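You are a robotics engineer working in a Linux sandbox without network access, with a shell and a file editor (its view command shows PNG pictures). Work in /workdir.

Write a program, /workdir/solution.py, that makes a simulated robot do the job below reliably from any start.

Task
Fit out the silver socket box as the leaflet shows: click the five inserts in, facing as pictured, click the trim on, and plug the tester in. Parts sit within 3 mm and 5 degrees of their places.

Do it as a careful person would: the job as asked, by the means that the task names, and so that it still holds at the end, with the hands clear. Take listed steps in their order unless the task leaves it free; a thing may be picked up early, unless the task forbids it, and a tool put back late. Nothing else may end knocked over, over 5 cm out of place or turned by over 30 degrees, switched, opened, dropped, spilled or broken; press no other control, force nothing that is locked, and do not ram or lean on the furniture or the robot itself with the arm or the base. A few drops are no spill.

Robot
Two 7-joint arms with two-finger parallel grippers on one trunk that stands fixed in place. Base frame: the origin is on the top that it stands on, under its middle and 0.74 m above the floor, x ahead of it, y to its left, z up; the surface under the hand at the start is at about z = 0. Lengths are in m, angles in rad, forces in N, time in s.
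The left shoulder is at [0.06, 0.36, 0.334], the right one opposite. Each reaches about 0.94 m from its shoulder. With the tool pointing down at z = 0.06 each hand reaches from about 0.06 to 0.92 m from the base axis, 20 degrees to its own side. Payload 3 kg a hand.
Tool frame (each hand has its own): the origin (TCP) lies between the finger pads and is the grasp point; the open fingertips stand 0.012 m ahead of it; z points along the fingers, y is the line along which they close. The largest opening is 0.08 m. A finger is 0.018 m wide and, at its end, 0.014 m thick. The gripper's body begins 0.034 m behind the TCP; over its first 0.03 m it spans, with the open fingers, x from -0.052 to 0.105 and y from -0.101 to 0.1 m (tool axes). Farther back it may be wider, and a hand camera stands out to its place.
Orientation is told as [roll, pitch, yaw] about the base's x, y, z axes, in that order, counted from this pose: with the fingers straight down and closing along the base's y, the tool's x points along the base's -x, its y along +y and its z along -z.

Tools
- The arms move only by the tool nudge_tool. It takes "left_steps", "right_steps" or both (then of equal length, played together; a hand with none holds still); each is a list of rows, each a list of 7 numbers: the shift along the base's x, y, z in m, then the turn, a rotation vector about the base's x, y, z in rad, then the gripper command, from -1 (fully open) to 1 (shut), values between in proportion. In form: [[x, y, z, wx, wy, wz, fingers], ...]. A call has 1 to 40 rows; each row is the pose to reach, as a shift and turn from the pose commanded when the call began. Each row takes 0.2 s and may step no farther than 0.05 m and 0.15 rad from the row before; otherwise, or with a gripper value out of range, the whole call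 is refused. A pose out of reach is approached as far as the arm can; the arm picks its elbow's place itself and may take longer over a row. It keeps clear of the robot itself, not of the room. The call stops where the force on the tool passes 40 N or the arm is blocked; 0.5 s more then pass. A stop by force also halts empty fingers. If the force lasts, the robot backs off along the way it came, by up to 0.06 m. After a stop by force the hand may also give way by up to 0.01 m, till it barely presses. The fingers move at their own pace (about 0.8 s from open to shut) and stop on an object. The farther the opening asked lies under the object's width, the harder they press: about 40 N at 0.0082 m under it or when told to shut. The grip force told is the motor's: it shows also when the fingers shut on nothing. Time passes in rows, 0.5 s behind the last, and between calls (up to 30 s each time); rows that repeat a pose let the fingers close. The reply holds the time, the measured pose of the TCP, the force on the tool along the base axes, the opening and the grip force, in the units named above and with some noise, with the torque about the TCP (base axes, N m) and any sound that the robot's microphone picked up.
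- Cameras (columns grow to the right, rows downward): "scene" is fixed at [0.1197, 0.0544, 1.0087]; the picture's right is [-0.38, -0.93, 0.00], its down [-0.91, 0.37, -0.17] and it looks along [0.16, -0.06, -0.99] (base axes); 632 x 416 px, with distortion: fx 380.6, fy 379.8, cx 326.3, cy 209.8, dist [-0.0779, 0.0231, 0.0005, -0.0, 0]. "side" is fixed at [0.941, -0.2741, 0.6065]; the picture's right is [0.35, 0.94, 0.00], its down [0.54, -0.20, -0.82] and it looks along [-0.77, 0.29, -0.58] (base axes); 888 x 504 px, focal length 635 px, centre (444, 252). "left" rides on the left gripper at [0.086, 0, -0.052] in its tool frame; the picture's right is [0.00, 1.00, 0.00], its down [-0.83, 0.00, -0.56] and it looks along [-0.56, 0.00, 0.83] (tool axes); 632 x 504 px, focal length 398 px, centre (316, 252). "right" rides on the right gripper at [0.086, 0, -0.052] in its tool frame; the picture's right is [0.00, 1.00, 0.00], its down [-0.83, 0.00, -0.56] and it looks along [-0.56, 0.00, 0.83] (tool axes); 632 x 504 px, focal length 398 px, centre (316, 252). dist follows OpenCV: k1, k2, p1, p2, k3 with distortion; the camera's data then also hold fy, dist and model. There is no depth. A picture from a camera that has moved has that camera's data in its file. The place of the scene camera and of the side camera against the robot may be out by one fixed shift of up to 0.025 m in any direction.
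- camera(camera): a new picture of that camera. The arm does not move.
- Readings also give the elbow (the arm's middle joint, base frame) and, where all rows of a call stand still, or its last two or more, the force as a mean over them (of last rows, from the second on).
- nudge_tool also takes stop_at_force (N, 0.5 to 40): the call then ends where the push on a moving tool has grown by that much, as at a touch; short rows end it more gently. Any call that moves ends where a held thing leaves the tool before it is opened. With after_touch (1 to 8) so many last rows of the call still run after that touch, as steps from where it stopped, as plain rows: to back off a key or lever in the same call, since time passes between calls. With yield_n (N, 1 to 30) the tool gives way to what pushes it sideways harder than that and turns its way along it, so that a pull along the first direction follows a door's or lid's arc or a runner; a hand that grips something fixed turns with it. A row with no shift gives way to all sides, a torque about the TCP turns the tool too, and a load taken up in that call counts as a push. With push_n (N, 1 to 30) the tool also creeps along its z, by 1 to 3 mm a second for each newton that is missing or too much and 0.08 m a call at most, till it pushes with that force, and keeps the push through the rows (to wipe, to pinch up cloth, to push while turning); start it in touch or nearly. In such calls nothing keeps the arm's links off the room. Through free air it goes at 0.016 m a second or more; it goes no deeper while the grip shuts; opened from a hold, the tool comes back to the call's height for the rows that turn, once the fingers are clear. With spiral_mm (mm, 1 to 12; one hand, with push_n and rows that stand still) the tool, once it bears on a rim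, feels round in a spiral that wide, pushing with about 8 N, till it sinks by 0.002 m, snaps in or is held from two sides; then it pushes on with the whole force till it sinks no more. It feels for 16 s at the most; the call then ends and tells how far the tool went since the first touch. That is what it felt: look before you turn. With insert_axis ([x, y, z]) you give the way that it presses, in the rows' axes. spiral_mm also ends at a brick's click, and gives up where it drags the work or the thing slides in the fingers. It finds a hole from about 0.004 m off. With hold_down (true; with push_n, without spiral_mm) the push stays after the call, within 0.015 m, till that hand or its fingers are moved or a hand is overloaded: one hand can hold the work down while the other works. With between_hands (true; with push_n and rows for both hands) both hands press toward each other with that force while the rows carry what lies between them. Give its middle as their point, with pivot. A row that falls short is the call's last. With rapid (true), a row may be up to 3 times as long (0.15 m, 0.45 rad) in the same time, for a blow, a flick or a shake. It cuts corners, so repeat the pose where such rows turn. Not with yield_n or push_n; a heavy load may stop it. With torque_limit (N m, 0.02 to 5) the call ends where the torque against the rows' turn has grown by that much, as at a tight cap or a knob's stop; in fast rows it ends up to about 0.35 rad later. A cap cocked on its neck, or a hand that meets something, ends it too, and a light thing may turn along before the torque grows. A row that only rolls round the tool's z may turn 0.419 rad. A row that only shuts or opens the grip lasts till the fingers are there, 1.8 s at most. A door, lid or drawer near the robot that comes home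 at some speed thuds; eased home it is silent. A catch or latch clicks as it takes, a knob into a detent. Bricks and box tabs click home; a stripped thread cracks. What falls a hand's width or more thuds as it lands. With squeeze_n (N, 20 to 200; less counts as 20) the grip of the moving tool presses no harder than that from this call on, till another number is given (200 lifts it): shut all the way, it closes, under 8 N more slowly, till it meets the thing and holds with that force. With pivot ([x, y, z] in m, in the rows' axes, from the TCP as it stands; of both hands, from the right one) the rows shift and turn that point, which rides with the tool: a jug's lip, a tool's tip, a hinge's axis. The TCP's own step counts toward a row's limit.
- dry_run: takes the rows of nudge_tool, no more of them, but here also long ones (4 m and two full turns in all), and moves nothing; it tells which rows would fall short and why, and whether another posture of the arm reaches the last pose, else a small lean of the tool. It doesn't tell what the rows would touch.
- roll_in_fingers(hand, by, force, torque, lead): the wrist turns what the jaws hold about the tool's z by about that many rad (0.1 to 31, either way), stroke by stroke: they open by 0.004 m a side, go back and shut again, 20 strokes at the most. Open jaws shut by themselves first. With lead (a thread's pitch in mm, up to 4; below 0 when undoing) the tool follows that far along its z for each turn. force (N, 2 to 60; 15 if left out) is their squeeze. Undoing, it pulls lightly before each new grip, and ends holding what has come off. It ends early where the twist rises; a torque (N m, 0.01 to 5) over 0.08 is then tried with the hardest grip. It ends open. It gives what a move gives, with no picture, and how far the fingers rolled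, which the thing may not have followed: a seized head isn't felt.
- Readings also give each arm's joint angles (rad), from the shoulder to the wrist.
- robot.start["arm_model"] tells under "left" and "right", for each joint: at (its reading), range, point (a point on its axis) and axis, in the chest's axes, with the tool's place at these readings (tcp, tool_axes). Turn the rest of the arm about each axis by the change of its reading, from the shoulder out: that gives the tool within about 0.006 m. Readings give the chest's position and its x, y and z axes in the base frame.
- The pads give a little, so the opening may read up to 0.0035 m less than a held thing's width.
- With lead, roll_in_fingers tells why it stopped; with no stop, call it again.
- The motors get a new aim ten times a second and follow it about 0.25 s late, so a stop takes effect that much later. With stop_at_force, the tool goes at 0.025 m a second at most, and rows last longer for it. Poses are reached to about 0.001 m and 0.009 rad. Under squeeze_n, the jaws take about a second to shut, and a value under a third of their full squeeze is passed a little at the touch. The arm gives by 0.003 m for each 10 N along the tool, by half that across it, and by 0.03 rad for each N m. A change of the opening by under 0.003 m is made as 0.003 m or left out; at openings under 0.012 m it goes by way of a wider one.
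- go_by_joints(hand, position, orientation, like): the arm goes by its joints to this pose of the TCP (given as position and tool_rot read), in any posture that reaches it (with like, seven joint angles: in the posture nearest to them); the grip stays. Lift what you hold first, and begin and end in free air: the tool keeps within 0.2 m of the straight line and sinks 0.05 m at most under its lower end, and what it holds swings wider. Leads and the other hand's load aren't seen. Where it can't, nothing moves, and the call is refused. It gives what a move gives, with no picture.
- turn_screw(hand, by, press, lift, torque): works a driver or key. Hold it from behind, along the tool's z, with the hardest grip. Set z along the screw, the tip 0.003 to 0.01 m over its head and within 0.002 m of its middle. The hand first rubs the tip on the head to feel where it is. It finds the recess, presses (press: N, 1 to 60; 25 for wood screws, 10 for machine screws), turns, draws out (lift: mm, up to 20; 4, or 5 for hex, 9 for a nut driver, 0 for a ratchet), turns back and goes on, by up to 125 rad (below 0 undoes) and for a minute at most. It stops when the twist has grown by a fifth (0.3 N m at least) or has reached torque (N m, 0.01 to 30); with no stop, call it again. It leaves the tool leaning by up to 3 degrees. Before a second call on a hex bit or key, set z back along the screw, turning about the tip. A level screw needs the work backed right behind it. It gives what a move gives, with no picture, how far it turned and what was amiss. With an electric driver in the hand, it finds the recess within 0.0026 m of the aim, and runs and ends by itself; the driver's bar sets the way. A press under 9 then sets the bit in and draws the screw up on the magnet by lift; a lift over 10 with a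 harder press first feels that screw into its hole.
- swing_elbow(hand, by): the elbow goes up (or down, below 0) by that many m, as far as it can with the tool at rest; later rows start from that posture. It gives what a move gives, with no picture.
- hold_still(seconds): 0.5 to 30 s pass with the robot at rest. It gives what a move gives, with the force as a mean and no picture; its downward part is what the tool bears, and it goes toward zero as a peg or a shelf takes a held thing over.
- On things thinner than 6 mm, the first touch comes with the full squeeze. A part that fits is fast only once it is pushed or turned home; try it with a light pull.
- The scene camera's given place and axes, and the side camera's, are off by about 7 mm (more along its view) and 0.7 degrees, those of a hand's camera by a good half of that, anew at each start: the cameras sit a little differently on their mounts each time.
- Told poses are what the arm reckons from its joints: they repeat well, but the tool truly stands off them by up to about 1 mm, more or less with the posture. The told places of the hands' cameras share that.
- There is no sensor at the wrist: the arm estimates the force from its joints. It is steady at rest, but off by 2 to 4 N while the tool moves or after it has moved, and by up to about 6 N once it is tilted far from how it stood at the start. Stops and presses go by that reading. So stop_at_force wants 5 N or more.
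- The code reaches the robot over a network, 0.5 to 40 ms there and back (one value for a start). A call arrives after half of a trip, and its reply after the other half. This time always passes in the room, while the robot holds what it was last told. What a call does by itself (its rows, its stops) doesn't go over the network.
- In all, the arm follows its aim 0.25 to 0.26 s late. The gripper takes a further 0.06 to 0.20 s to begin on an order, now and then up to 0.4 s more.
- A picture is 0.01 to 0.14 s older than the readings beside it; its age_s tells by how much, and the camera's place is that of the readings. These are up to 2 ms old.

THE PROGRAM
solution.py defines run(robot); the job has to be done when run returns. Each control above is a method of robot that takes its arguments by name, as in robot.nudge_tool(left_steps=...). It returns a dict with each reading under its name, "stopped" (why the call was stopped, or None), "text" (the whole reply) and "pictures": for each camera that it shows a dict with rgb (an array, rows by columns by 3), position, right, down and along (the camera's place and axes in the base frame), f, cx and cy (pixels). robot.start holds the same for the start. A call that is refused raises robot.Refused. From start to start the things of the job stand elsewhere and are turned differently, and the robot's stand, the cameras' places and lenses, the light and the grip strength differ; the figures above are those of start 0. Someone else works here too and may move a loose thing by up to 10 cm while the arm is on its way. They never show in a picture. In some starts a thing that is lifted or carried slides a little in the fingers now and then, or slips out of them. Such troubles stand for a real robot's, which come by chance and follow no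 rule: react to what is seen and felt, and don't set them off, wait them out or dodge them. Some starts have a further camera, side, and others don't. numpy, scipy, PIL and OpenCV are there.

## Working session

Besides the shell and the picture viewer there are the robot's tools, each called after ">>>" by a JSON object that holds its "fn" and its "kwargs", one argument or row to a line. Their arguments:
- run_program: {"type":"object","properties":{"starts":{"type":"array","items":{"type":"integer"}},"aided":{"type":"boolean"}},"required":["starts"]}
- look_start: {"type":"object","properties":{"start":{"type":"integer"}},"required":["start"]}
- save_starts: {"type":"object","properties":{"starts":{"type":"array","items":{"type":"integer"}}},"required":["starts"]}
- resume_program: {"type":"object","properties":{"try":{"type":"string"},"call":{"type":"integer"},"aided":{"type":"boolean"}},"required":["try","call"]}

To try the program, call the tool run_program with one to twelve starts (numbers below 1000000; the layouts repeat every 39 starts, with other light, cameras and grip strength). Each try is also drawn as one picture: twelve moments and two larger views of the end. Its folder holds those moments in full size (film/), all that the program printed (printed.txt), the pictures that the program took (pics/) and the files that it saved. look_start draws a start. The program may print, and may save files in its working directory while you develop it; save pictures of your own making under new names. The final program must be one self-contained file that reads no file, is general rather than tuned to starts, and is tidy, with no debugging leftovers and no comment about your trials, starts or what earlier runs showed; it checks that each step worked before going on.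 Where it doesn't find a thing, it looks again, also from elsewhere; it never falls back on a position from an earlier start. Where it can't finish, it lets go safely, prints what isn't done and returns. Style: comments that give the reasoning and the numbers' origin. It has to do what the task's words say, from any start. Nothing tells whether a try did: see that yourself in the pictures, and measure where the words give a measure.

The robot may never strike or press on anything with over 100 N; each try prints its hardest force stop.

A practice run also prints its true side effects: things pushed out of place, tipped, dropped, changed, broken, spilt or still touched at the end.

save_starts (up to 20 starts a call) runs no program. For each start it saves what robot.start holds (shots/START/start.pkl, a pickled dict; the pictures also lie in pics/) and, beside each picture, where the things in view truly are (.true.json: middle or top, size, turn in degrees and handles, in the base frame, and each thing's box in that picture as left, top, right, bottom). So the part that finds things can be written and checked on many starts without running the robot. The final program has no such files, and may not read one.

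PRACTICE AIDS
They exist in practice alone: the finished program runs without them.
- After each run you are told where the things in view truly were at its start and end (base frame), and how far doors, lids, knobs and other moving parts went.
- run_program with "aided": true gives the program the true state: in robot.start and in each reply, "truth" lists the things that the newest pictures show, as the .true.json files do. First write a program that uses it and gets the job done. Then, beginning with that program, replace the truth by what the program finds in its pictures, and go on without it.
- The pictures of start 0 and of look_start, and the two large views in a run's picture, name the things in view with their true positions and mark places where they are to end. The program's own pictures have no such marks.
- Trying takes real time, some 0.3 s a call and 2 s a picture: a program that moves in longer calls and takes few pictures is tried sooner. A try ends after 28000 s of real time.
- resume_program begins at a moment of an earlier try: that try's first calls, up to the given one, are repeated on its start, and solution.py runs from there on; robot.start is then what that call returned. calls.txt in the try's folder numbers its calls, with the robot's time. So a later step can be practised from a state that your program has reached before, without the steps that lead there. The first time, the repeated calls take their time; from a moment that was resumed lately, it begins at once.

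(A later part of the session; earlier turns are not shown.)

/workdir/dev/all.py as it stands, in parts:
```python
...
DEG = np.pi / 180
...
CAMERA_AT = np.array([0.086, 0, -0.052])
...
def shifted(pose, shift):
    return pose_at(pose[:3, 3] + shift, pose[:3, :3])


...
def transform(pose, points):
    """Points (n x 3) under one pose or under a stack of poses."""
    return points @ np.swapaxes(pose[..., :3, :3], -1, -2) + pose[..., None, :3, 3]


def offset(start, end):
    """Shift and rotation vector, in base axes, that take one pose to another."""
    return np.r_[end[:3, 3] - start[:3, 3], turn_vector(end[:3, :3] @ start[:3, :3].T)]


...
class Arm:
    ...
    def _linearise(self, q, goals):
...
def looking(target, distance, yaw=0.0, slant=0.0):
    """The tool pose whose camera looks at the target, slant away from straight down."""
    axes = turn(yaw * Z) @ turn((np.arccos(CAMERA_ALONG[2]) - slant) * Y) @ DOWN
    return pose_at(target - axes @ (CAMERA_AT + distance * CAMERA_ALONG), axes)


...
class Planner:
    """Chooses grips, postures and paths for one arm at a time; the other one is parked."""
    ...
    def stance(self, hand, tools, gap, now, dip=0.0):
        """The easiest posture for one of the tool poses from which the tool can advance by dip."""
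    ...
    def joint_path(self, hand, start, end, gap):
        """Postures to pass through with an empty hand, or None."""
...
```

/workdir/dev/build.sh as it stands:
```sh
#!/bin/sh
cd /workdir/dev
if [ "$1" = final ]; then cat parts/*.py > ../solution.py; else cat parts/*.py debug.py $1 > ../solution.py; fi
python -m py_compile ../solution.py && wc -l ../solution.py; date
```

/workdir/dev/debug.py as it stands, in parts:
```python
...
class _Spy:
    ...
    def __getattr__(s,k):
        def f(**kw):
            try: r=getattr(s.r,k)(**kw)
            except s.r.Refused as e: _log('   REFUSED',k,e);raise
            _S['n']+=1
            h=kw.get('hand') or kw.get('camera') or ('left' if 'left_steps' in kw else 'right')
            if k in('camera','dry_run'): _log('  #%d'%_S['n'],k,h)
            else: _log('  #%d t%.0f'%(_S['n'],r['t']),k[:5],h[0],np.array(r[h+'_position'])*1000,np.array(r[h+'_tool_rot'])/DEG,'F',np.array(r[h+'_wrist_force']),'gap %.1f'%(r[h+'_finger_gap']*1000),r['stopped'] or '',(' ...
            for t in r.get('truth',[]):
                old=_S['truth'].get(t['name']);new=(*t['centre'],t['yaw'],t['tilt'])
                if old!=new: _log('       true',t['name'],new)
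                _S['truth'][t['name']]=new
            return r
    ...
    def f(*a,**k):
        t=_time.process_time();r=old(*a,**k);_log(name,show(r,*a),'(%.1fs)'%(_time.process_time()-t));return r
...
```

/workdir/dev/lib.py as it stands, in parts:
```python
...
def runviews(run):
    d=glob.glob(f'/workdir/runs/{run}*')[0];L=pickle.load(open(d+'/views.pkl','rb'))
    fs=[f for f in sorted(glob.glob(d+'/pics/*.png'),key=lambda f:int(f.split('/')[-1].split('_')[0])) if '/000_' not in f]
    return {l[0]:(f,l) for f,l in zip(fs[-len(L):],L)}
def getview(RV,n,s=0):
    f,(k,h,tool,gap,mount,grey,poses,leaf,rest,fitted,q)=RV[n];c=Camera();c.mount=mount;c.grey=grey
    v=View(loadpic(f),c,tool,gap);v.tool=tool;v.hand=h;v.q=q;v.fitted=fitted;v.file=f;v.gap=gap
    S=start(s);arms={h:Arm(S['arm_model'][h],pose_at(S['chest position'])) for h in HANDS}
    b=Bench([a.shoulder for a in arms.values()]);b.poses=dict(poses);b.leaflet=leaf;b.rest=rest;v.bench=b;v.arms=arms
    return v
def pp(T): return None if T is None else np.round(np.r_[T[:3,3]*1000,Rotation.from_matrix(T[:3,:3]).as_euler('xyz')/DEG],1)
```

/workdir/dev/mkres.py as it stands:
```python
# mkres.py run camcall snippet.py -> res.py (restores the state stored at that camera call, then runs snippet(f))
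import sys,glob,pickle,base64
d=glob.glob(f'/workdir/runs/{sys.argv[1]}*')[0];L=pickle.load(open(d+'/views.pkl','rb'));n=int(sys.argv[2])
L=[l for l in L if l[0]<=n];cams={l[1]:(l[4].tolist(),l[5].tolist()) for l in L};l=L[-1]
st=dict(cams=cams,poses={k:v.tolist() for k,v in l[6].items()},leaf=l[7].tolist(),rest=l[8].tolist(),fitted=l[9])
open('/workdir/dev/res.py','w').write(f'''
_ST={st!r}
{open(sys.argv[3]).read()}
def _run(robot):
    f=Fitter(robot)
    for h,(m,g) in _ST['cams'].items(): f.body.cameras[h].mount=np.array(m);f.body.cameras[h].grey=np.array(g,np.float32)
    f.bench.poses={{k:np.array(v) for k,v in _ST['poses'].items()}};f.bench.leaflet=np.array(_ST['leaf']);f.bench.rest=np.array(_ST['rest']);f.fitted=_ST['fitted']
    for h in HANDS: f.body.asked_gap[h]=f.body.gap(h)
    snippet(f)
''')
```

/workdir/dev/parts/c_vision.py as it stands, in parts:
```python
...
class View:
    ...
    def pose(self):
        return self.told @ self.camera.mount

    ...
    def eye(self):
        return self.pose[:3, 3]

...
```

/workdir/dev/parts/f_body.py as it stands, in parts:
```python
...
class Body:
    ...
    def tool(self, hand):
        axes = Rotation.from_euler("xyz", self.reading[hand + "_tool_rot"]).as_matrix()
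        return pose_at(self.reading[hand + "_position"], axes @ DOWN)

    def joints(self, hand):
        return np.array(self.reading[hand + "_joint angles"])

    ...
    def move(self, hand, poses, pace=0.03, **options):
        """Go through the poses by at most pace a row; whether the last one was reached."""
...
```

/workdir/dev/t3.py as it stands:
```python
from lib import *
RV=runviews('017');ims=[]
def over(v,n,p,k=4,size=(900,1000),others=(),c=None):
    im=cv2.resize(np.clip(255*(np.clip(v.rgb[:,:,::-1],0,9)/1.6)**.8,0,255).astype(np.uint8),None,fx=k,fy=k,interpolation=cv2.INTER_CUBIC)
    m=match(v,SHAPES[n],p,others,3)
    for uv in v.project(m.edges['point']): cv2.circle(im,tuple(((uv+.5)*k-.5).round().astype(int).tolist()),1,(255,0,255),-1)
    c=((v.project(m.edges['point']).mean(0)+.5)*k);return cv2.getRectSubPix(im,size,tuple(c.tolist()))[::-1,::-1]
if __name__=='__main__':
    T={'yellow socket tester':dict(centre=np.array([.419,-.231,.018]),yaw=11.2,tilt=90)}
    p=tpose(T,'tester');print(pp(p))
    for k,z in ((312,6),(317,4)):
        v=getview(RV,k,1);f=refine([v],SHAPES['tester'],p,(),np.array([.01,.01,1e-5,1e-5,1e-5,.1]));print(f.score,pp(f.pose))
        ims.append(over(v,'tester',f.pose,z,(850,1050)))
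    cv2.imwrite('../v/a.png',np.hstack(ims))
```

>>> {"fn": "run_program", "kwargs": {
  "starts": [0,3,4,7,11,14],
  "aided": true
}}

```text
start 0: the program ran to its end; ended at 225 s after 127 calls; force stops 0; side effects: none; picture: runs/019_start0/film.png
truly, at the start (base frame, m): red breaker insert middle [0.469, -0.241, 0.019], turned 168.0 degrees; white socket insert middle [0.182, -0.081, 0.019], turned -116.0 degrees; black socket insert middle [0.294, -0.332, 0.019], turned 103.0 degrees; blue charger insert middle [0.397, 0.262, 0.019], turned -123.0 degrees; green network insert middle [0.236, 0.214, 0.019], turned -163.0 degrees; black trim frame middle [0.399, -0.055, 0.016], turned -93.0 degrees; yellow socket tester middle [0.187, 0.076, 0.018], turned 76.0 degrees; socket box leaflet middle [0.631, 0.033, 0.133], turned -104.0 degrees; tester stand middle [0.245, -0.245, 0.013], turned -90.0 degrees; trim rest middle [0.399, -0.055, 0.006], turned -93.0 degrees
truly, at the end (base frame, m): red breaker insert middle [0.3, 0.079, 0.031], turned -90.0 degrees; white socket insert middle [0.3, 0.027, 0.031], turned -90.0 degrees; black socket insert middle [0.283, -0.392, 0.019], turned 113.0 degrees; blue charger insert middle [0.397, 0.262, 0.019], turned -123.0 degrees; green network insert middle [0.236, 0.214, 0.019], turned -163.0 degrees; black trim frame middle [0.399, -0.055, 0.016], turned -93.0 degrees; yellow socket tester middle [0.187, 0.076, 0.018], turned 76.0 degrees; tester stand middle [0.245, -0.245, 0.013], turned -90.0 degrees; trim rest middle [0.399, -0.055, 0.006], turned -93.0 degrees
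black insert: it left the fingers
Stopped: the black insert could not be fitted.
Not parked: the left arm has no clear way.
Not fitted: black insert, blue insert, green insert, trim, tester

start 3: the program ran to its end; ended at 578 s after 266 calls; force stops 0; side effects: none; picture: runs/019_start3/film.png
truly, at the start (base frame, m): red breaker insert middle [0.167, -0.181, 0.019], turned -122.0 degrees; white socket insert middle [0.275, 0.291, 0.019], turned -7.0 degrees; black socket insert middle [0.044, -0.188, 0.019], turned -103.0 degrees; blue charger insert middle [0.199, 0.037, 0.019], turned -119.0 degrees; green network insert middle [0.472, 0.181, 0.019], turned 120.0 degrees; black trim frame middle [0.389, 0.026, 0.016], turned -88.0 degrees; yellow socket tester middle [0.491, -0.031, 0.018], turned -38.0 degrees; socket box leaflet middle [0.65, 0.047, 0.133], turned -87.0 degrees; trim rest middle [0.389, 0.026, 0.006], turned -88.0 degrees; tester stand middle [0.245, -0.245, 0.013], turned -90.0 degrees
truly, at the end (base frame, m): red breaker insert middle [0.3, 0.079, 0.031], turned -90.0 degrees; white socket insert middle [0.3, 0.027, 0.031], turned 90.0 degrees; black socket insert middle [0.3, -0.025, 0.048], turned 90.0 degrees; blue charger insert middle [0.199, 0.037, 0.019], turned -119.0 degrees; green network insert middle [0.472, 0.181, 0.019], turned 120.0 degrees; black trim frame middle [0.389, 0.026, 0.016], turned -88.0 degrees; yellow socket tester middle [0.491, -0.031, 0.018], turned -38.0 degrees
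red insert: the fingers did not close on it
black insert: the left arm was held up
black insert: the arm did not get there
black insert: no way to take it
black insert: things do not lie as they did
black insert: things do not lie as they did
black insert: things do not lie as they did
black insert: the left arm was held up
black insert: the arm did not get there
black insert: no way to take it
black insert: the left arm was held up
black insert: the arm did not get there
black insert: no way to take it
black insert: the left arm was held up
Stopped: the black insert could not be fitted.
Not fitted: black insert, blue insert, green insert, trim, tester

start 4: the program ran to its end; ended at 460 s after 266 calls; force stops 0; side effects: none; picture: runs/019_start4/film.png
truly, at the start (base frame, m): red breaker insert middle [0.135, 0.1, 0.019], turned -150.0 degrees; white socket insert middle [0.143, 0.195, 0.019], turned 170.0 degrees; black socket insert middle [0.256, -0.27, 0.019], turned -165.0 degrees; blue charger insert middle [0.419, 0.32, 0.019], turned 44.0 degrees; green network insert middle [0.217, 0.052, 0.019], turned -154.0 degrees; black trim frame middle [0.425, 0.025, 0.016], turned -81.0 degrees; yellow socket tester middle [0.156, -0.139, 0.018], turned -24.0 degrees; socket box leaflet middle [0.595, 0.21, 0.133], turned -90.0 degrees; trim rest middle [0.425, 0.025, 0.006], turned -81.0 degrees; tester stand middle [0.245, -0.095, 0.013], turned -90.0 degrees
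truly, at the end (base frame, m): red breaker insert middle [0.3, 0.229, 0.031], turned -90.0 degrees; white socket insert middle [0.3, 0.177, 0.031], turned 90.0 degrees; black socket insert middle [0.3, 0.125, 0.031], turned 90.0 degrees; blue charger insert middle [0.419, 0.32, 0.019], turned 44.0 degrees; green network insert middle [0.217, 0.052, 0.019], turned -154.0 degrees; black trim frame middle [0.425, 0.025, 0.016], turned -81.0 degrees; yellow socket tester middle [0.156, -0.139, 0.018], turned -24.0 degrees; socket box leaflet middle [0.595, 0.21, 0.133], turned -90.0 degrees
black insert: the left arm was held up
black insert: the left arm was held up
black insert: the left arm was held up
black insert: the left arm was held up
black insert: the left arm was held up
black insert: the left arm was held up
black insert: the left arm was held up
black insert: the left arm was held up
black insert: the left arm was held up
black insert: the left arm was held up
black insert: the left arm was held up
black insert: the left arm was held up
black insert: the left arm was held up
Stopped: the black insert could not be fitted.
Not fitted: black insert, blue insert, green insert, trim, tester

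start 7: the program ran to its end; ended at 474 s after 272 calls; force stops 0; side effects: none; picture: runs/019_start7/film.png
truly, at the start (base frame, m): red breaker insert middle [0.373, -0.25, 0.019], turned -125.0 degrees; white socket insert middle [0.336, 0.351, 0.019], turned -59.0 degrees; black socket insert middle [0.155, -0.048, 0.019], turned -95.0 degrees; blue charger insert middle [0.25, 0.269, 0.019], turned -8.0 degrees; green network insert middle [0.224, 0.048, 0.019], turned 40.0 degrees; black trim frame middle [0.391, 0.009, 0.016], turned -96.0 degrees; yellow socket tester middle [0.21, -0.252, 0.018], turned 87.0 degrees; socket box leaflet middle [0.605, 0.075, 0.133], turned -80.0 degrees; trim rest middle [0.391, 0.009, 0.006], turned -96.0 degrees; keypad lock leaflet middle [0.95, -0.125, 0.133], turned 90.0 degrees
truly, at the end (base frame, m): red breaker insert middle [0.3, 0.179, 0.031], turned -90.0 degrees; white socket insert middle [0.3, 0.127, 0.031], turned -90.0 degrees; black socket insert middle [0.3, 0.075, 0.031], turned -90.0 degrees; blue charger insert middle [0.3, 0.023, 0.031], turned -90.0 degrees; green network insert middle [0.3, -0.029, 0.031], turned -90.0 degrees; black trim frame middle [0.3, 0.075, 0.046], turned -90.0 degrees; yellow socket tester middle [0.3, 0.127, 0.059], turned -90.0 degrees
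All parts are fitted.

start 11: the program ran to its end; ended at 384 s after 229 calls; force stops 0; side effects: none; picture: runs/019_start11/film.png
truly, at the start (base frame, m): red breaker insert middle [0.126, -0.089, 0.019], turned -93.0 degrees; white socket insert middle [0.523, 0.285, 0.019], turned -107.0 degrees; black socket insert middle [0.428, -0.231, 0.019], turned 175.0 degrees; blue charger insert middle [0.211, 0.124, 0.019], turned -102.0 degrees; green network insert middle [0.199, 0.252, 0.019], turned -172.0 degrees; black trim frame middle [0.39, 0.05, 0.016], turned -79.0 degrees; yellow socket tester middle [0.294, -0.209, 0.02], turned -177.0 degrees; socket box leaflet middle [0.621, 0.002, 0.133], turned -96.0 degrees; trim rest middle [0.39, 0.05, 0.006], turned -79.0 degrees
truly, at the end (base frame, m): red breaker insert middle [0.3, 0.079, 0.031], turned -90.0 degrees; white socket insert middle [0.3, 0.027, 0.031], turned -90.0 degrees; black socket insert middle [0.3, -0.025, 0.031], turned -90.0 degrees; blue charger insert middle [0.3, -0.077, 0.031], turned -90.0 degrees; green network insert middle [0.3, -0.129, 0.032], turned -90.0 degrees; black trim frame middle [0.39, 0.05, 0.016], turned -79.0 degrees; yellow socket tester middle [0.294, -0.209, 0.02], turned -177.0 degrees
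white insert: the fingers did not close on it
green insert: no way to carry it
green insert: the right arm was held up
green insert: the right arm was held up
green insert: the right arm was held up
green insert: the right arm was held up
green insert: the right arm was held up
green insert: the right arm was held up
green insert: the right arm was held up
green insert: the right arm was held up
green insert: the right arm was held up
green insert: the right arm was held up
green insert: the right arm was held up
green insert: the right arm was held up
Stopped: the green insert could not be fitted.
Not fitted: green insert, trim, tester

start 14: the program ran to its end; ended at 523 s after 259 calls; force stops 0; side effects: none; picture: runs/019_start14/film.png
truly, at the start (base frame, m): red breaker insert middle [0.175, -0.064, 0.019], turned -123.0 degrees; white socket insert middle [0.398, 0.194, 0.019], turned 50.0 degrees; black socket insert middle [0.152, -0.201, 0.019], turned 31.0 degrees; blue charger insert middle [0.159, 0.237, 0.019], turned 94.0 degrees; green network insert middle [0.285, 0.188, 0.019], turned -103.0 degrees; black trim frame middle [0.376, -0.048, 0.016], turned -90.0 degrees; yellow socket tester middle [0.153, 0.054, 0.018], turned 73.0 degrees; socket box leaflet middle [0.624, -0.127, 0.133], turned -80.0 degrees; tester stand middle [0.245, -0.245, 0.013], turned -90.0 degrees; trim rest middle [0.376, -0.048, 0.006], turned -90.0 degrees
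truly, at the end (base frame, m): red breaker insert middle [0.3, 0.079, 0.031], turned -90.0 degrees; white socket insert middle [0.3, 0.027, 0.031], turned 90.0 degrees; black socket insert middle [0.3, -0.025, 0.031], turned -90.0 degrees; blue charger insert middle [0.3, -0.077, 0.031], turned -90.0 degrees; green network insert middle [0.3, -0.129, 0.031], turned -90.0 degrees; black trim frame middle [0.43, 0.2, 0.004], turned -90.0 degrees; yellow socket tester middle [0.153, 0.054, 0.018], turned 73.0 degrees
red insert: no way to carry it
blue insert: things do not lie as they did
blue insert: things do not lie as they did
trim: the fingers have less room than it seemed
trim: no way to take it
trim: no way to take it
trim: no way to take it
trim: no way to take it
trim: no way to take it
trim: no way to take it
trim: no way to take it
trim: no way to take it
trim: no way to take it
trim: no way to take it
trim: no way to take it
trim: no way to take it
Stopped: the trim could not be fitted.
Not fitted: trim, tester
```

```bash
cd /workdir && awk '/===== black/{on=1} on' runs/019_start0/log.txt | grep -v 'true [^b]\|true blue\|true black trim\| camera ' | sed 's/  */ /g' | cut -c1-170 | head -75
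```

```text
===== black insert
next_move black insert left take [ 295.8 -330.6 37. 179.9 0. 103.5] goal [300.1 -25.1 31.1 -0. 0.1 -90.6] slack 0.018000000000000002 open 0.061 (0.6s)
 #94 t169 go_by l [ 322.1 -171.7 128. ] [ 0.1 1.9 -85. ] F [ 0.2 0.4 -0.7] gap 79.7 dq 0.02
 #95 t171 go_by l [ 295.7 -330.7 111.4] [ 0.1 0.3 -76.5] F [ 0.6 -0.2 1. ] gap 79.7 dq 0.02
refit black insert 0.76 [ 294.4 -332.7 18.8 0. 0.1 -77.8] d[-1.5 -2.1 -0.2 0.1 0.1 -1.3] (0.1s)
 #97 t173 nudge l [ 295.7 -330.6 111.5] [ 0.1 0.2 -76.5] F [ 0.7 -0.2 1.1] gap 60.7 
 #98 t175 nudge l [ 294. -332.4 72.1] [ -0.2 -0.1 -77.5] F [1.9 1. 2. ] gap 60.7 
 #99 t178 nudge l [ 295. -332.8 36.9] [ 0. 0.3 -78. ] F [ 0.7 -0.3 0.9] gap 60.7 
 #100 t179 nudge l [ 294.8 -333.1 37. ] [ 0.4 0.1 -78. ] F [1.4 0. 0.2] gap 44.2 
 true black socket insert (0.295, -0.332, 0.019, 103.0, 0)
find_held black insert 0.80 d[ 0.4 -0.3 -0.6 0. 0. -0. ] (0.5s)
 #102 t181 nudge l [ 294.7 -333.4 104.7] [ 0.3 0.1 -78. ] F [-0.4 -0.3 -0.7] gap 12.0 stopped in row 4 (left hand): the held thing left the tool; the commanded pose is no
 true black socket insert (0.29, -0.412, 0.027, 115.0, 43)
TROUBLE it left the fingers
 #103 t183 nudge l [ 294.8 -333.4 104.6] [ 0.3 0.1 -78. ] F [-0.4 -0.3 -0.5] gap 53.3 
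 true black socket insert (0.283, -0.392, 0.019, 113.0, 0)
 #104 t185 nudge l [ 294.6 -333.2 164.9] [ 0.3 0.1 -78. ] F [ 0.5 0.2 -0.7] gap 53.3 
 #105 t188 nudge l [ 294.3 -333.6 194.8] [ 0.3 0.1 -78. ] F [0.9 0.3 0.3] gap 53.3 
TROUBLE the left arm has no clear way
 #106 t190 nudge l [ 294.2 -333.7 201.4] [ 0.3 0.1 -78. ] F [ 1.2 0.1 -1. ] gap 53.3 
TROUBLE the left arm has no clear way
 #107 t191 nudge l [ 294.2 -333.7 201.2] [ 0.3 0.1 -78. ] F [ 1.2 0. -1. ] gap 53.3 
TROUBLE the left arm has no clear way
 #108 t193 nudge l [ 294.2 -333.7 201.2] [ 0.3 0.1 -78. ] F [ 1.2 0. -0.9] gap 53.3 
TROUBLE the left arm has no clear way
 #109 t194 nudge l [ 294.2 -333.7 201.2] [ 0.3 0.1 -78. ] F [ 1.3 0. -1. ] gap 53.3 
TROUBLE the left arm has no clear way
 #110 t196 nudge l [ 294.2 -333.7 201.2] [ 0.3 0.1 -78. ] F [ 1.2 0. -0.9] gap 53.3 
TROUBLE the left arm has no clear way
 #111 t198 nudge l [ 294.2 -333.7 201.2] [ 0.3 0.1 -78. ] F [ 1.2 0. -1. ] gap 53.3 
TROUBLE the left arm has no clear way
 #112 t200 nudge l [ 294.2 -333.7 201.2] [ 0.3 0.1 -78. ] F [ 1.2 0. -1. ] gap 53.3 
TROUBLE the left arm has no clear way
 #113 t201 nudge l [ 294.2 -333.7 201.2] [ 0.3 0.1 -78. ] F [ 1.2 -0.1 -1. ] gap 53.3 
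TROUBLE the left arm has no clear way
 #114 t203 nudge l [ 294.2 -333.7 201.2] [ 0.3 0.1 -78. ] F [ 1.3 0. -1. ] gap 53.3 
TROUBLE the left arm has no clear way
 #115 t205 nudge l [ 294.2 -333.7 201.2] [ 0.3 0.1 -78. ] F [ 1.2 -0.1 -1. ] gap 53.3 
TROUBLE the left arm has no clear way
 #116 t206 nudge l [ 294.2 -333.7 201.2] [ 0.3 0.1 -78. ] F [ 1.2 0. -1. ] gap 53.3 
TROUBLE the left arm has no clear way
 #117 t208 nudge l [ 294.2 -333.7 201.2] [ 0.3 0.1 -78. ] F [ 1.2 0. -1. ] gap 53.3 
TROUBLE the left arm has no clear way
 #118 t210 nudge l [ 294.2 -333.7 201.2] [ 0.3 0.1 -78. ] F [ 1.1 -0.1 -1. ] gap 53.3 
TROUBLE the left arm has no clear way
 #119 t211 nudge l [ 294.2 -333.7 201.2] [ 0.3 0.1 -78. ] F [ 1.2 0. -1. ] gap 53.3 
TROUBLE the left arm has no clear way
 #120 t213 nudge l [ 294.2 -333.7 201.2] [ 0.3 0.1 -78. ] F [ 1.3 -0.1 -1. ] gap 53.3 
TROUBLE the left arm has no clear way
 #121 t215 nudge l [ 294.2 -333.7 201.2] [ 0.3 0.1 -78. ] F [ 1.2 -0.1 -1. ] gap 53.3 
TROUBLE the left arm has no clear way
 #122 t216 nudge l [ 294.2 -333.7 201.2] [ 0.3 0.1 -78. ] F [ 1.3 0. -1. ] gap 53.3 
TROUBLE the left arm has no clear way
 #123 t218 nudge l [ 294.2 -333.7 201.2] [ 0.3 0.1 -78. ] F [ 1.3 -0.1 -1. ] gap 53.3 
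TROUBLE the left arm has no clear way
 #124 t220 nudge l [ 294.2 -333.7 201.2] [ 0.3 0.1 -78. ] F [ 1.2 -0.1 -1.1] gap 53.3 
TROUBLE the left arm has no clear way
 #125 t221 nudge l [ 294.2 -333.7 201.2] [ 0.3 0.1 -78. ] F [ 1.2 -0.1 -1. ] gap 53.3 
TROUBLE the left arm has no clear way
 #126 t223 nudge l [ 294.2 -333.7 201.2] [ 0.3 0.1 -78. ] F [ 1.2 0. -1.1] gap 53.3 
TROUBLE the left arm has no clear way
TROUBLE the black insert could not be fitted
 #127 t225 nudge l [ 294.2 -333.7 201.2] [ 0.3 0.1 -78. ] F [ 1.2 0. -1.1] gap 53.3 
TROUBLE the left arm has no clear way
```

```bash
cd /workdir && for s in 3 4 11; do echo "--- $s"; grep -v '       true\| camera ' runs/019_start$s/log.txt | grep -B5 -m2 'held up' | sed 's/  */ /g' | cut -c1-260; done
```

```text
--- 3
===== black insert
next_move black insert left take [ 43.2 -186.1 37.4 179.9 15. 76.4] goal [299.7 -25.4 31.1 -0. -0.1 -90.4] slack 0.018000000000000002 open 0.061 (0.8s)
 #115 t202 go_by r [ 370.4 -360. 439.3] [-0.1 -0.3 -0.1] F [ 0.9 0.3 -2.2] gap 79.8 dq 0.00
 #116 t204 go_by l [424.2 61.3 287.8] [ 15. -4.1 -48.8] F [0.5 0.3 0.2] gap 79.8 dq 0.02
 REFUSED go_by_joints it found no way there; nothing moved
TROUBLE the left arm was held up
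--
find black insert True 0.75 [ 42.8 -187.4 18.9 0. 0.1 -103.3] (0.8s)
next_move black insert left take [ 43. -186.6 36.8 180. 15. 76.7] goal [299.7 -25.4 31.1 -0. -0.1 -90.4] slack 0.018000000000000002 open 0.061 (0.7s)
 #184 t418 go_by r [ 370.9 -359.9 439.7] [ 0.2 -0.2 -0.1] F [-1.6 -0.5 -0.2] gap 80.1 dq 0.00
 #185 t420 go_by l [425.3 61.3 287.4] [ 15.2 -4.3 -48.6] F [1.2 1.4 0.9] gap 79.8 dq 0.01
 REFUSED go_by_joints it found no way there; nothing moved
TROUBLE the left arm was held up
--- 4
 #125 t224 nudge l [299.9 125.1 56.8] [-0.2 -0.1 90. ] F [1.3 0.9 0.8] gap 43.7 
 #126 t229 nudge l [300.1 125.2 55.9] [-0.2 -0.1 90. ] F [1.5 1. 1. ] gap 43.7 stopped in row 20 (left hand): the force on the tool changed by as much as was asked; the commanded pose now lies on the row's line, as far along as the tool got HEARD snap 
 #127 t230 nudge l [300.1 125.2 55.8] [-0.1 -0.1 90. ] F [1.5 0.9 0.2] gap 52.7 
 #128 t232 nudge l [299.4 125.4 116.2] [-0.1 -0.1 90. ] F [ 1.5 1. -0.7] gap 52.7 
 REFUSED go_by_joints it found no way there; nothing moved
TROUBLE the left arm was held up
--
 #135 t242 nudge l [300.1 125. 56.6] [ 0.3 -0.1 89.6] F [1.2 0.4 0.3] gap 43.7 
 #136 t247 nudge l [300.1 125. 55.7] [ 0.1 -0.1 89.8] F [0.6 0.6 0.1] gap 43.7 stopped in row 21 (left hand): the force on the tool changed by as much as was asked; the commanded pose now lies on the row's line, as far along as the tool got 
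 #137 t248 nudge l [300.1 125. 55.7] [ 0.1 -0.1 89.8] F [ 0.3 0.6 -0.2] gap 52.7 
 #138 t250 nudge l [300.6 125.2 115.5] [ 0.1 -0.1 89.8] F [ 0.8 -0.4 0.5] gap 52.7 
 REFUSED go_by_joints it found no way there; nothing moved
TROUBLE the left arm was held up
--- 11
 #211 t370 nudge r [ 299.1 -129.6 81.8] [ -0.2 -15.2 179.8] F [ 0. 0.3 -0.1] gap 44.1 
 #212 t374 nudge r [ 300.4 -129.5 65.8] [ -0.3 -15. 179.7] F [2.8 2.3 1.7] gap 44.1 
 #213 t375 nudge r [ 299.8 -129.4 65.3] [ -0.1 -15.2 179.7] F [0.6 0.3 0.5] gap 53.1 
 #214 t377 nudge r [ 314.9 -129.4 122.8] [ -0.2 -15.1 179.6] F [ 0.2 -0.3 -0.4] gap 53.1 
 REFUSED go_by_joints it found no way there; nothing moved
TROUBLE the right arm was held up
 REFUSED go_by_joints it found no way there; nothing moved
TROUBLE the right arm was held up
```

```bash
cd /workdir/dev && sed -i "s/_log('   REFUSED',k,e);raise/_log('   REFUSED',k,e,kw.get('like'),_S['f'].body.joints(kw.get('hand','left')).tolist());raise/" debug.py && cat > t5.py <<'E'
from t3 import *
np.set_printoptions(precision=2,suppress=True,linewidth=220)
for s,n,name in ((4,125,'black insert'),):
    RV=runviews(f'019_start{s}');k=max(k for k in RV if k<n);v=getview(RV,k,s);P=Planner(v.arms,v.bench);h=v.hand
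    seat=v.bench.seat(name);q=v.q[h];a=v.arms[h]
    p=P.stance(h,[looking(seat[:3,3],.17,y*DEG,30*DEG) for y in range(0,360,45)],.08,q);print(q,p,a.low,a.high,pp(a.pose(q)),pp(a.pose(p)),P.joint_path(h,q,p,.05),sep='\n')
RV=runviews(f'019_start11');k=max(k for k in RV if k<213);v=getview(RV,k,11);print(v.q,v.arms['right'].low,v.arms['right'].high)
RV=runviews(f'019_start3');
for k in RV:
    if 116<k<140: print(k,RV[k][1][1],RV[k][1][-1]['left'])
E
python t5.py; grep -v '       true\| camera ' ../runs/019_start3/log.txt | grep -A32 -m1 'held up' | sed 's/  */ /g' | cut -c1-220
```

```text
[-1.13  0.76  1.64  2.82 -1.19  0.84 -3.14]
[-1.14  0.87  1.58  2.83 -1.31  0.84 -3.1 ]
[-2.86 -1.73 -2.86  0.1  -2.86 -0.58 -3.65]
[2.86 1.73 2.86 3.04 2.86 3.12 2.08]
[300.7 125.1 124.8 179.8   0.1 -90.1]
[300.3 122.  120.  180.   -4.2 -90. ]
[array([-1.14,  0.87,  1.58,  2.83, -1.31,  0.84, -3.1 ])]
{'left': array([ 0.  , -0.8 , -0.  ,  2.5 , -0.  ,  1.44,  0.  ]), 'right': array([-0.91,  0.66,  1.35,  2.75, -0.87,  0.7 , -1.86])} [-2.86 -1.73 -2.86  0.1  -2.86 -0.58 -3.65] [2.86 1.73 2.86 3.04 2.86 3.12 2.08]
121 right [ 0.   -0.8  -0.    2.5  -0.    1.44 -0.  ]
126 right [ 0.   -0.8  -0.    2.5  -0.    1.44 -0.  ]
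TROUBLE the left arm was held up
next_move black insert right take [ 43.4 -185.4 37.1 -179.9 -30. -103.6] goal [299.7 -25.4 31.1 0. 0.1 89.6] slack 0.018000000000000002 open 0.061 (2.5s)
 #117 t208 go_by l [370.9 359.9 439.4] [-0.1 -0.1 -0.1] F [-0.6 -0.4 -2.4] gap 79.8 dq 0.00
 #118 t211 go_by r [ 349.5 -282.7 373.1] [ 3.3 4.4 17.7] F [ 0.1 -2. -0.9] gap 79.8 dq 0.05
 #119 t213 go_by r [ 261.9 -157.8 239.5] [ 4.1 16.3 43.3] F [ 1.3 -1.5 0. ] gap 79.8 dq 0.08
 #120 t215 go_by r [ 52.3 -149. 102. ] [-0.1 30.3 76.3] F [1.3 0. 0.3] gap 79.8 dq 0.08
refit black insert 0.80 [ 43.6 -187.1 18.9 0. 0. -103.4] d[ 0.6 -0.3 -0.5 -0. 0.1 0.2] (0.1s)
 #122 t217 nudge r [ 52.1 -149.1 101.9] [ 0. 30.3 76.2] F [ 1.5 -0.2 0. ] gap 60.8 
 #123 t221 nudge r [ 48.4 -168.1 66.8] [-0.2 29.7 76.7] F [1. 0.1 0.1] gap 60.8 
 #124 t224 nudge r [ 43.3 -186.4 36.6] [ 0.3 30. 76.9] F [0.7 1.2 0.6] gap 60.8 
 #125 t225 nudge r [ 43.3 -186.4 36.6] [ 0.3 30. 76.9] F [0.7 1.2 0.7] gap 44.5 
find_held black insert 0.71 d[-0.1 0.6 -0.5 0. 0. 0. ] (0.5s)
 #127 t227 nudge r [ 44. -181.9 52.6] [ 0.2 30.4 76.8] F [ 1.7 -0.7 -1.4] gap 44.5 
TROUBLE the arm did not get there
 #128 t230 nudge r [ 47.1 -173. 103.9] [ 0.4 30. 76.9] F [ 0.3 -1.6 -1.6] gap 44.5 
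 #129 t236 nudge r [ 43.1 -186.5 37. ] [ 0. 29.8 76.7] F [-0.4 -0.3 0.9] gap 44.5 
 #130 t237 nudge r [ 43. -186.5 37. ] [ 0. 29.7 76.8] F [-0.3 -0.4 1.3] gap 53.5 
 #131 t239 nudge r [ 49.2 -157.5 88.9] [ 0. 29.7 76.8] F [ 1. -1.9 -1.4] gap 53.5 
 #132 t241 nudge r [ 53. -142.9 115.5] [ 0. 29.7 76.7] F [ 0. -0.5 -0.9] gap 53.5 
TROUBLE the right arm has no clear way
 #133 t244 nudge r [ 56.5 -128.6 141.4] [ 0. 29.8 76.7] F [ 0.4 -0.9 -1.7] gap 53.5 
TROUBLE the right arm has no clear way
 #134 t246 nudge r [ 59.8 -113.8 167.4] [ 0. 29.8 76.7] F [-0.4 -1.8 -1.4] gap 53.5 
TROUBLE the right arm has no clear way
 #135 t249 nudge r [ 63.1 -99.6 193.8] [ 0. 29.7 76.7] F [ 0.5 -0.8 -1.3] gap 53.5 
TROUBLE the right arm has no clear way
 #136 t251 nudge r [ 66.8 -84.8 219.3] [ 0. 29.8 76.7] F [ 0.8 -0.6 -1.8] gap 53.5 
TROUBLE the right arm has no clear way
 #137 t254 nudge r [ 69.9 -70. 245.8] [ 0. 29.7 76.7] F [-0.1 -1.4 -1.5] gap 53.5 
TROUBLE the right arm has no clear way
 #138 t257 nudge r [ 73.8 -56.2 271.3] [ 0. 29.8 76.7] F [ 0.4 -1.9 -1. ] gap 53.5 
TROUBLE the right arm has no clear way
 #139 t259 nudge r [ 76.7 -41.7 297.6] [-0.1 29.8 76.7] F [-0.4 -1.4 -1.4] gap 53.5 
```

```bash
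cd /workdir/dev && cat > sn1.py <<'E'
def snippet(f):
    b=f.body;h='left';a=f.arms[h];R=b.robot
    np.set_printoptions(precision=2)
    def go(q,t):
        r=b.go(h,a.pose(q),q);print(t,q,r,b.joints(h));return r
    q0=b.joints(h);print(q0)
    seat=f.bench.seat('black insert')
    p=f.planner.stance(h,[looking(seat[:3,3],.17,y*DEG,30*DEG) for y in range(0,360,45)],.08,q0)
    go(p,'target')
    go(q0,'same')
    for j in range(7):
        for d in (-.1,.1):
            q=q0+d*np.eye(7)[j]
            if a.pose(q)[2,3]>.085 and go(q,f'j{j} {d} z {a.pose(q)[2,3]:.3f}'): go(q0,'back')
    print(R.dry_run(left_steps=[[*offset(b.tool(h),a.pose(p)).tolist(),-1]])['text'])
    b.move(h,[shifted(b.tool(h),.05*Z)]);go(b.joints(h),'same up');go(p,'target')
E
python mkres.py 019_start4 128 sn1.py && ./build.sh res.py
```

```text
1855 ../solution.py
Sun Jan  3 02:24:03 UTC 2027
```

>>> {"fn": "resume_program", "kwargs": {
  "try": "019_start4",
  "call": 128
}}

```text
start 4: the program ran to its end; ended at 254 s after 31 calls; force stops 0; side effects: none; picture: runs/020_start4/film.png
truly, at the start (base frame, m): red breaker insert middle [0.135, 0.1, 0.019], turned -150.0 degrees; white socket insert middle [0.143, 0.195, 0.019], turned 170.0 degrees; black socket insert middle [0.256, -0.27, 0.019], turned -165.0 degrees; blue charger insert middle [0.419, 0.32, 0.019], turned 44.0 degrees; green network insert middle [0.217, 0.052, 0.019], turned -154.0 degrees; black trim frame middle [0.425, 0.025, 0.016], turned -81.0 degrees; yellow socket tester middle [0.156, -0.139, 0.018], turned -24.0 degrees; socket box leaflet middle [0.595, 0.21, 0.133], turned -90.0 degrees; trim rest middle [0.425, 0.025, 0.006], turned -81.0 degrees; tester stand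 middle [0.245, -0.095, 0.013], turned -90.0 degrees
truly, at the end (base frame, m): red breaker insert middle [0.3, 0.229, 0.031], turned -90.0 degrees; white socket insert middle [0.3, 0.177, 0.031], turned 90.0 degrees; black socket insert middle [0.3, 0.125, 0.031], turned 90.0 degrees; blue charger insert middle [0.419, 0.32, 0.019], turned 44.0 degrees; green network insert middle [0.217, 0.052, 0.019], turned -154.0 degrees; black trim frame middle [0.425, 0.025, 0.016], turned -81.0 degrees; yellow socket tester middle [0.156, -0.139, 0.018], turned -24.0 degrees; trim rest middle [0.425, 0.025, 0.006], turned -81.0 degrees; tester stand middle [0.245, -0.095, 0.013], turned -90.0 degrees; socket box leaflet middle [0.595, 0.21, 0.133], turned -90.0 degrees
1   0.73  1.6   2.82 -1.21  0.79 -3.12] True [-1.1   0.74  1.6   2.82 -1.21  0.8  -3.12]
j1 -0.1 z 0.108 [-1.1   0.63  1.6   2.82 -1.21  0.79 -3.12] True [-1.1   0.65  1.6   2.82 -1.21  0.81 -3.12]
back [-1.1   0.73  1.6   2.82 -1.21  0.79 -3.12] True [-1.1   0.74  1.61  2.82 -1.22  0.81 -3.12]
j1 0.1 z 0.128 [-1.1   0.83  1.6   2.82 -1.21  0.79 -3.12] True [-1.1   0.84  1.6   2.82 -1.22  0.8  -3.12]
back [-1.1   0.73  1.6   2.82 -1.21  0.79 -3.12] True [-1.1   0.74  1.6   2.82 -1.23  0.81 -3.11]
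j2 -0.1 z 0.096 [-1.1   0.73  1.5   2.82 -1.21  0.79 -3.12] False [-1.1   0.74  1.6   2.82 -1.23  0.81 -3.11]
j2 0.1 z 0.138 [-1.1   0.73  1.7   2.82 -1.21  0.79 -3.12] True [-1.09  0.75  1.7   2.82 -1.22  0.82 -3.11]
back [-1.1   0.73  1.6   2.82 -1.21  0.79 -3.12] True [-1.1   0.75  1.6   2.82 -1.22  0.81 -3.12]
j3 -0.1 z 0.137 [-1.1   0.73  1.6   2.72 -1.21  0.79 -3.12] True [-1.1   0.75  1.6   2.72 -1.22  0.81 -3.12]
back [-1.1   0.73  1.6   2.82 -1.21  0.79 -3.12] True [-1.1   0.75  1.6   2.82 -1.23  0.81 -3.11]
j3 0.1 z 0.100 [-1.1   0.73  1.6   2.92 -1.21  0.79 -3.12] False [-1.1   0.75  1.6   2.82 -1.23  0.81 -3.11]
j4 -0.1 z 0.117 [-1.1   0.73  1.6   2.82 -1.31  0.79 -3.12] False [-1.1   0.75  1.6   2.82 -1.23  0.81 -3.11]
j4 0.1 z 0.117 [-1.1   0.73  1.6   2.82 -1.11  0.79 -3.12] True [-1.1   0.75  1.6   2.82 -1.13  0.81 -3.11]
back [-1.1   0.73  1.6   2.82 -1.21  0.79 -3.12] True [-1.1   0.73  1.6   2.82 -1.21  0.79 -3.12]
j5 -0.1 z 0.126 [-1.1   0.73  1.6   2.82 -1.21  0.69 -3.12] True [-1.1   0.74  1.6   2.82 -1.23  0.71 -3.11]
back [-1.1   0.73  1.6   2.82 -1.21  0.79 -3.12] True [-1.1   0.71  1.61  2.82 -1.2   0.78 -3.13]
j5 0.1 z 0.109 [-1.1   0.73  1.6   2.82 -1.21  0.89 -3.12] True [-1.1   0.74  1.6   2.82 -1.22  0.9  -3.12]
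back [-1.1   0.73  1.6   2.82 -1.21  0.79 -3.12] True [-1.1   0.74  1.6   2.82 -1.22  0.81 -3.12]
j6 -0.1 z 0.117 [-1.1   0.73  1.6   2.82 -1.21  0.79 -3.22] True [-1.1   0.74  1.6   2.82 -1.22  0.81 -3.21]
back [-1.1   0.73  1.6   2.82 -1.21  0.79 -3.12] True [-1.1   0.73  1.6   2.82 -1.21  0.79 -3.12]
j6 0.1 z 0.117 [-1.1   0.73  1.6   2.82 -1.21  0.79 -3.02] True [-1.1   0.73  1.6   2.82 -1.22  0.8  -3.02]
back [-1.1   0.73  1.6   2.82 -1.21  0.79 -3.12] True [-1.1   0.75  1.6   2.82 -1.23  0.81 -3.12]
every row is in reach
same up [-1.26  0.86  1.84  2.83 -1.08  0.97 -3.19] True [-1.25  0.87  1.84  2.83 -1.09  0.99 -3.19]
target [-1.14  0.85  1.58  2.83 -1.31  0.82 -3.11] False [-1.25  0.87  1.84  2.83 -1.09  0.99 -3.19]
```

```bash
cd /workdir/dev && head -8 ../runs/020*/printed.txt; cat > t5.py <<'E'
from t3 import *
np.set_printoptions(precision=3,suppress=True,linewidth=220)
RV=runviews(f'019_start4');k=max(k for k in RV if k<125);v=getview(RV,k,4);a=v.arms['left']
q0=np.array([-1.1,.73,1.6,2.82,-1.21,.79,-3.12])
for j in range(7):
    for d in (-.1,.1):
        q=q0+d*np.eye(7)[j];T=a.pose(q);J=a._linearise(q[None],T[None])[0][0]
        print(j,d,'NO ' if (j,d) in((2,-.1),(3,.1),(4,-.1)) else '   ',pp(T),transform(T,CAMERA_AT[None]),np.linalg.norm(T[:3,3]-a.shoulder).round(3),np.hypot(*T[:2,3]).round(3),np.linalg.svd(J)[1][-1].round(3))
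E
python t5.py
```

```text
[-1.1   0.73  1.6   2.82 -1.21  0.79 -3.12]
target [-1.14  0.85  1.58  2.83 -1.31  0.82 -3.11] False [-1.1   0.73  1.6   2.82 -1.21  0.79 -3.12]
same [-1.1   0.73  1.6   2.82 -1.21  0.79 -3.12] True [-1.1   0.73  1.61  2.82 -1.21  0.8  -3.12]
j0 -0.1 z 0.117 [-1.2   0.73  1.6   2.82 -1.21  0.79 -3.12] True [-1.2   0.74  1.6   2.82 -1.21  0.8  -3.12]
back [-1.1   0.73  1.6   2.82 -1.21  0.79 -3.12] True [-1.1   0.73  1.6   2.82 -1.21  0.8  -3.12]
j0 0.1 z 0.117 [-1.    0.73  1.6   2.82 -1.21  0.79 -3.12] True [-1.    0.73  1.61  2.82 -1.21  0.8  -3.13]
back [-1.1   0.73  1.6   2.82 -1.21  0.79 -3.12] True [-1.1   0.74  1.6   2.82 -1.21  0.8  -3.12]
j1 -0.1 z 0.108 [-1.1   0.63  1.6   2.82 -1.21  0.79 -3.12] True [-1.1   0.65  1.6   2.82 -1.21  0.81 -3.12]
0 -0.1     [ 323.1  149.6  116.5 -179.9   -0.3  -83.8] [[0.332 0.064 0.169]] 0.401 0.356 0.102
0 0.1     [ 276.1  101.5  116.5 -179.9   -0.3  -95.3] [[0.268 0.016 0.169]] 0.401 0.294 0.102
1 -0.1     [ 310.9  144.2  107.5 -177.2    4.8  -89.5] [[0.309 0.054 0.152]] 0.401 0.343 0.091
1 0.1     [291.2 105.5 127.6 177.5  -5.3 -89.4] [[0.294 0.025 0.187]] 0.401 0.31 0.111
2 -0.1 NO  [303.9 149.4  95.3 176.8   1.6 -85.3] [[0.314 0.062 0.145]] 0.401 0.339 0.1
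2 0.1     [ 294.7  100.4  138.1 -176.4   -1.9  -93.9] [[0.286 0.017 0.193]] 0.401 0.311 0.104
3 -0.1     [ 355.7  114.9  137.2 -176.2   -2.5  -85.8] [[0.358 0.031 0.193]] 0.432 0.374 0.113
3 0.1 NO  [245.5 138.2  99.8 176.3   1.7 -93.4] [[0.244 0.051 0.149]] 0.372 0.282 0.09
4 -0.1 NO  [ 309.3  124.   116.8 -175.8   -0.2  -93.6] [[0.3   0.039 0.169]] 0.406 0.333 0.101
4 0.1     [292.3 124.2 116.8 176.   -0.  -85.5] [[0.303 0.039 0.169]] 0.396 0.318 0.103
5 -0.1     [ 300.5  104.2  126.4 -180.    -6.   -89.6] [[0.301 0.024 0.187]] 0.408 0.318 0.1
5 0.1     [ 301.2  145.5  108.6 -179.7    5.5  -89.6] [[0.302 0.055 0.152]] 0.394 0.334 0.103
6 -0.1     [ 300.8  124.4  116.5 -179.8   -0.2  -95.3] [[0.293 0.039 0.169]] 0.401 0.326 0.102
6 0.1     [ 300.8  124.4  116.5 -179.9   -0.3  -83.8] [[0.31  0.039 0.169]] 0.401 0.326 0.102
```

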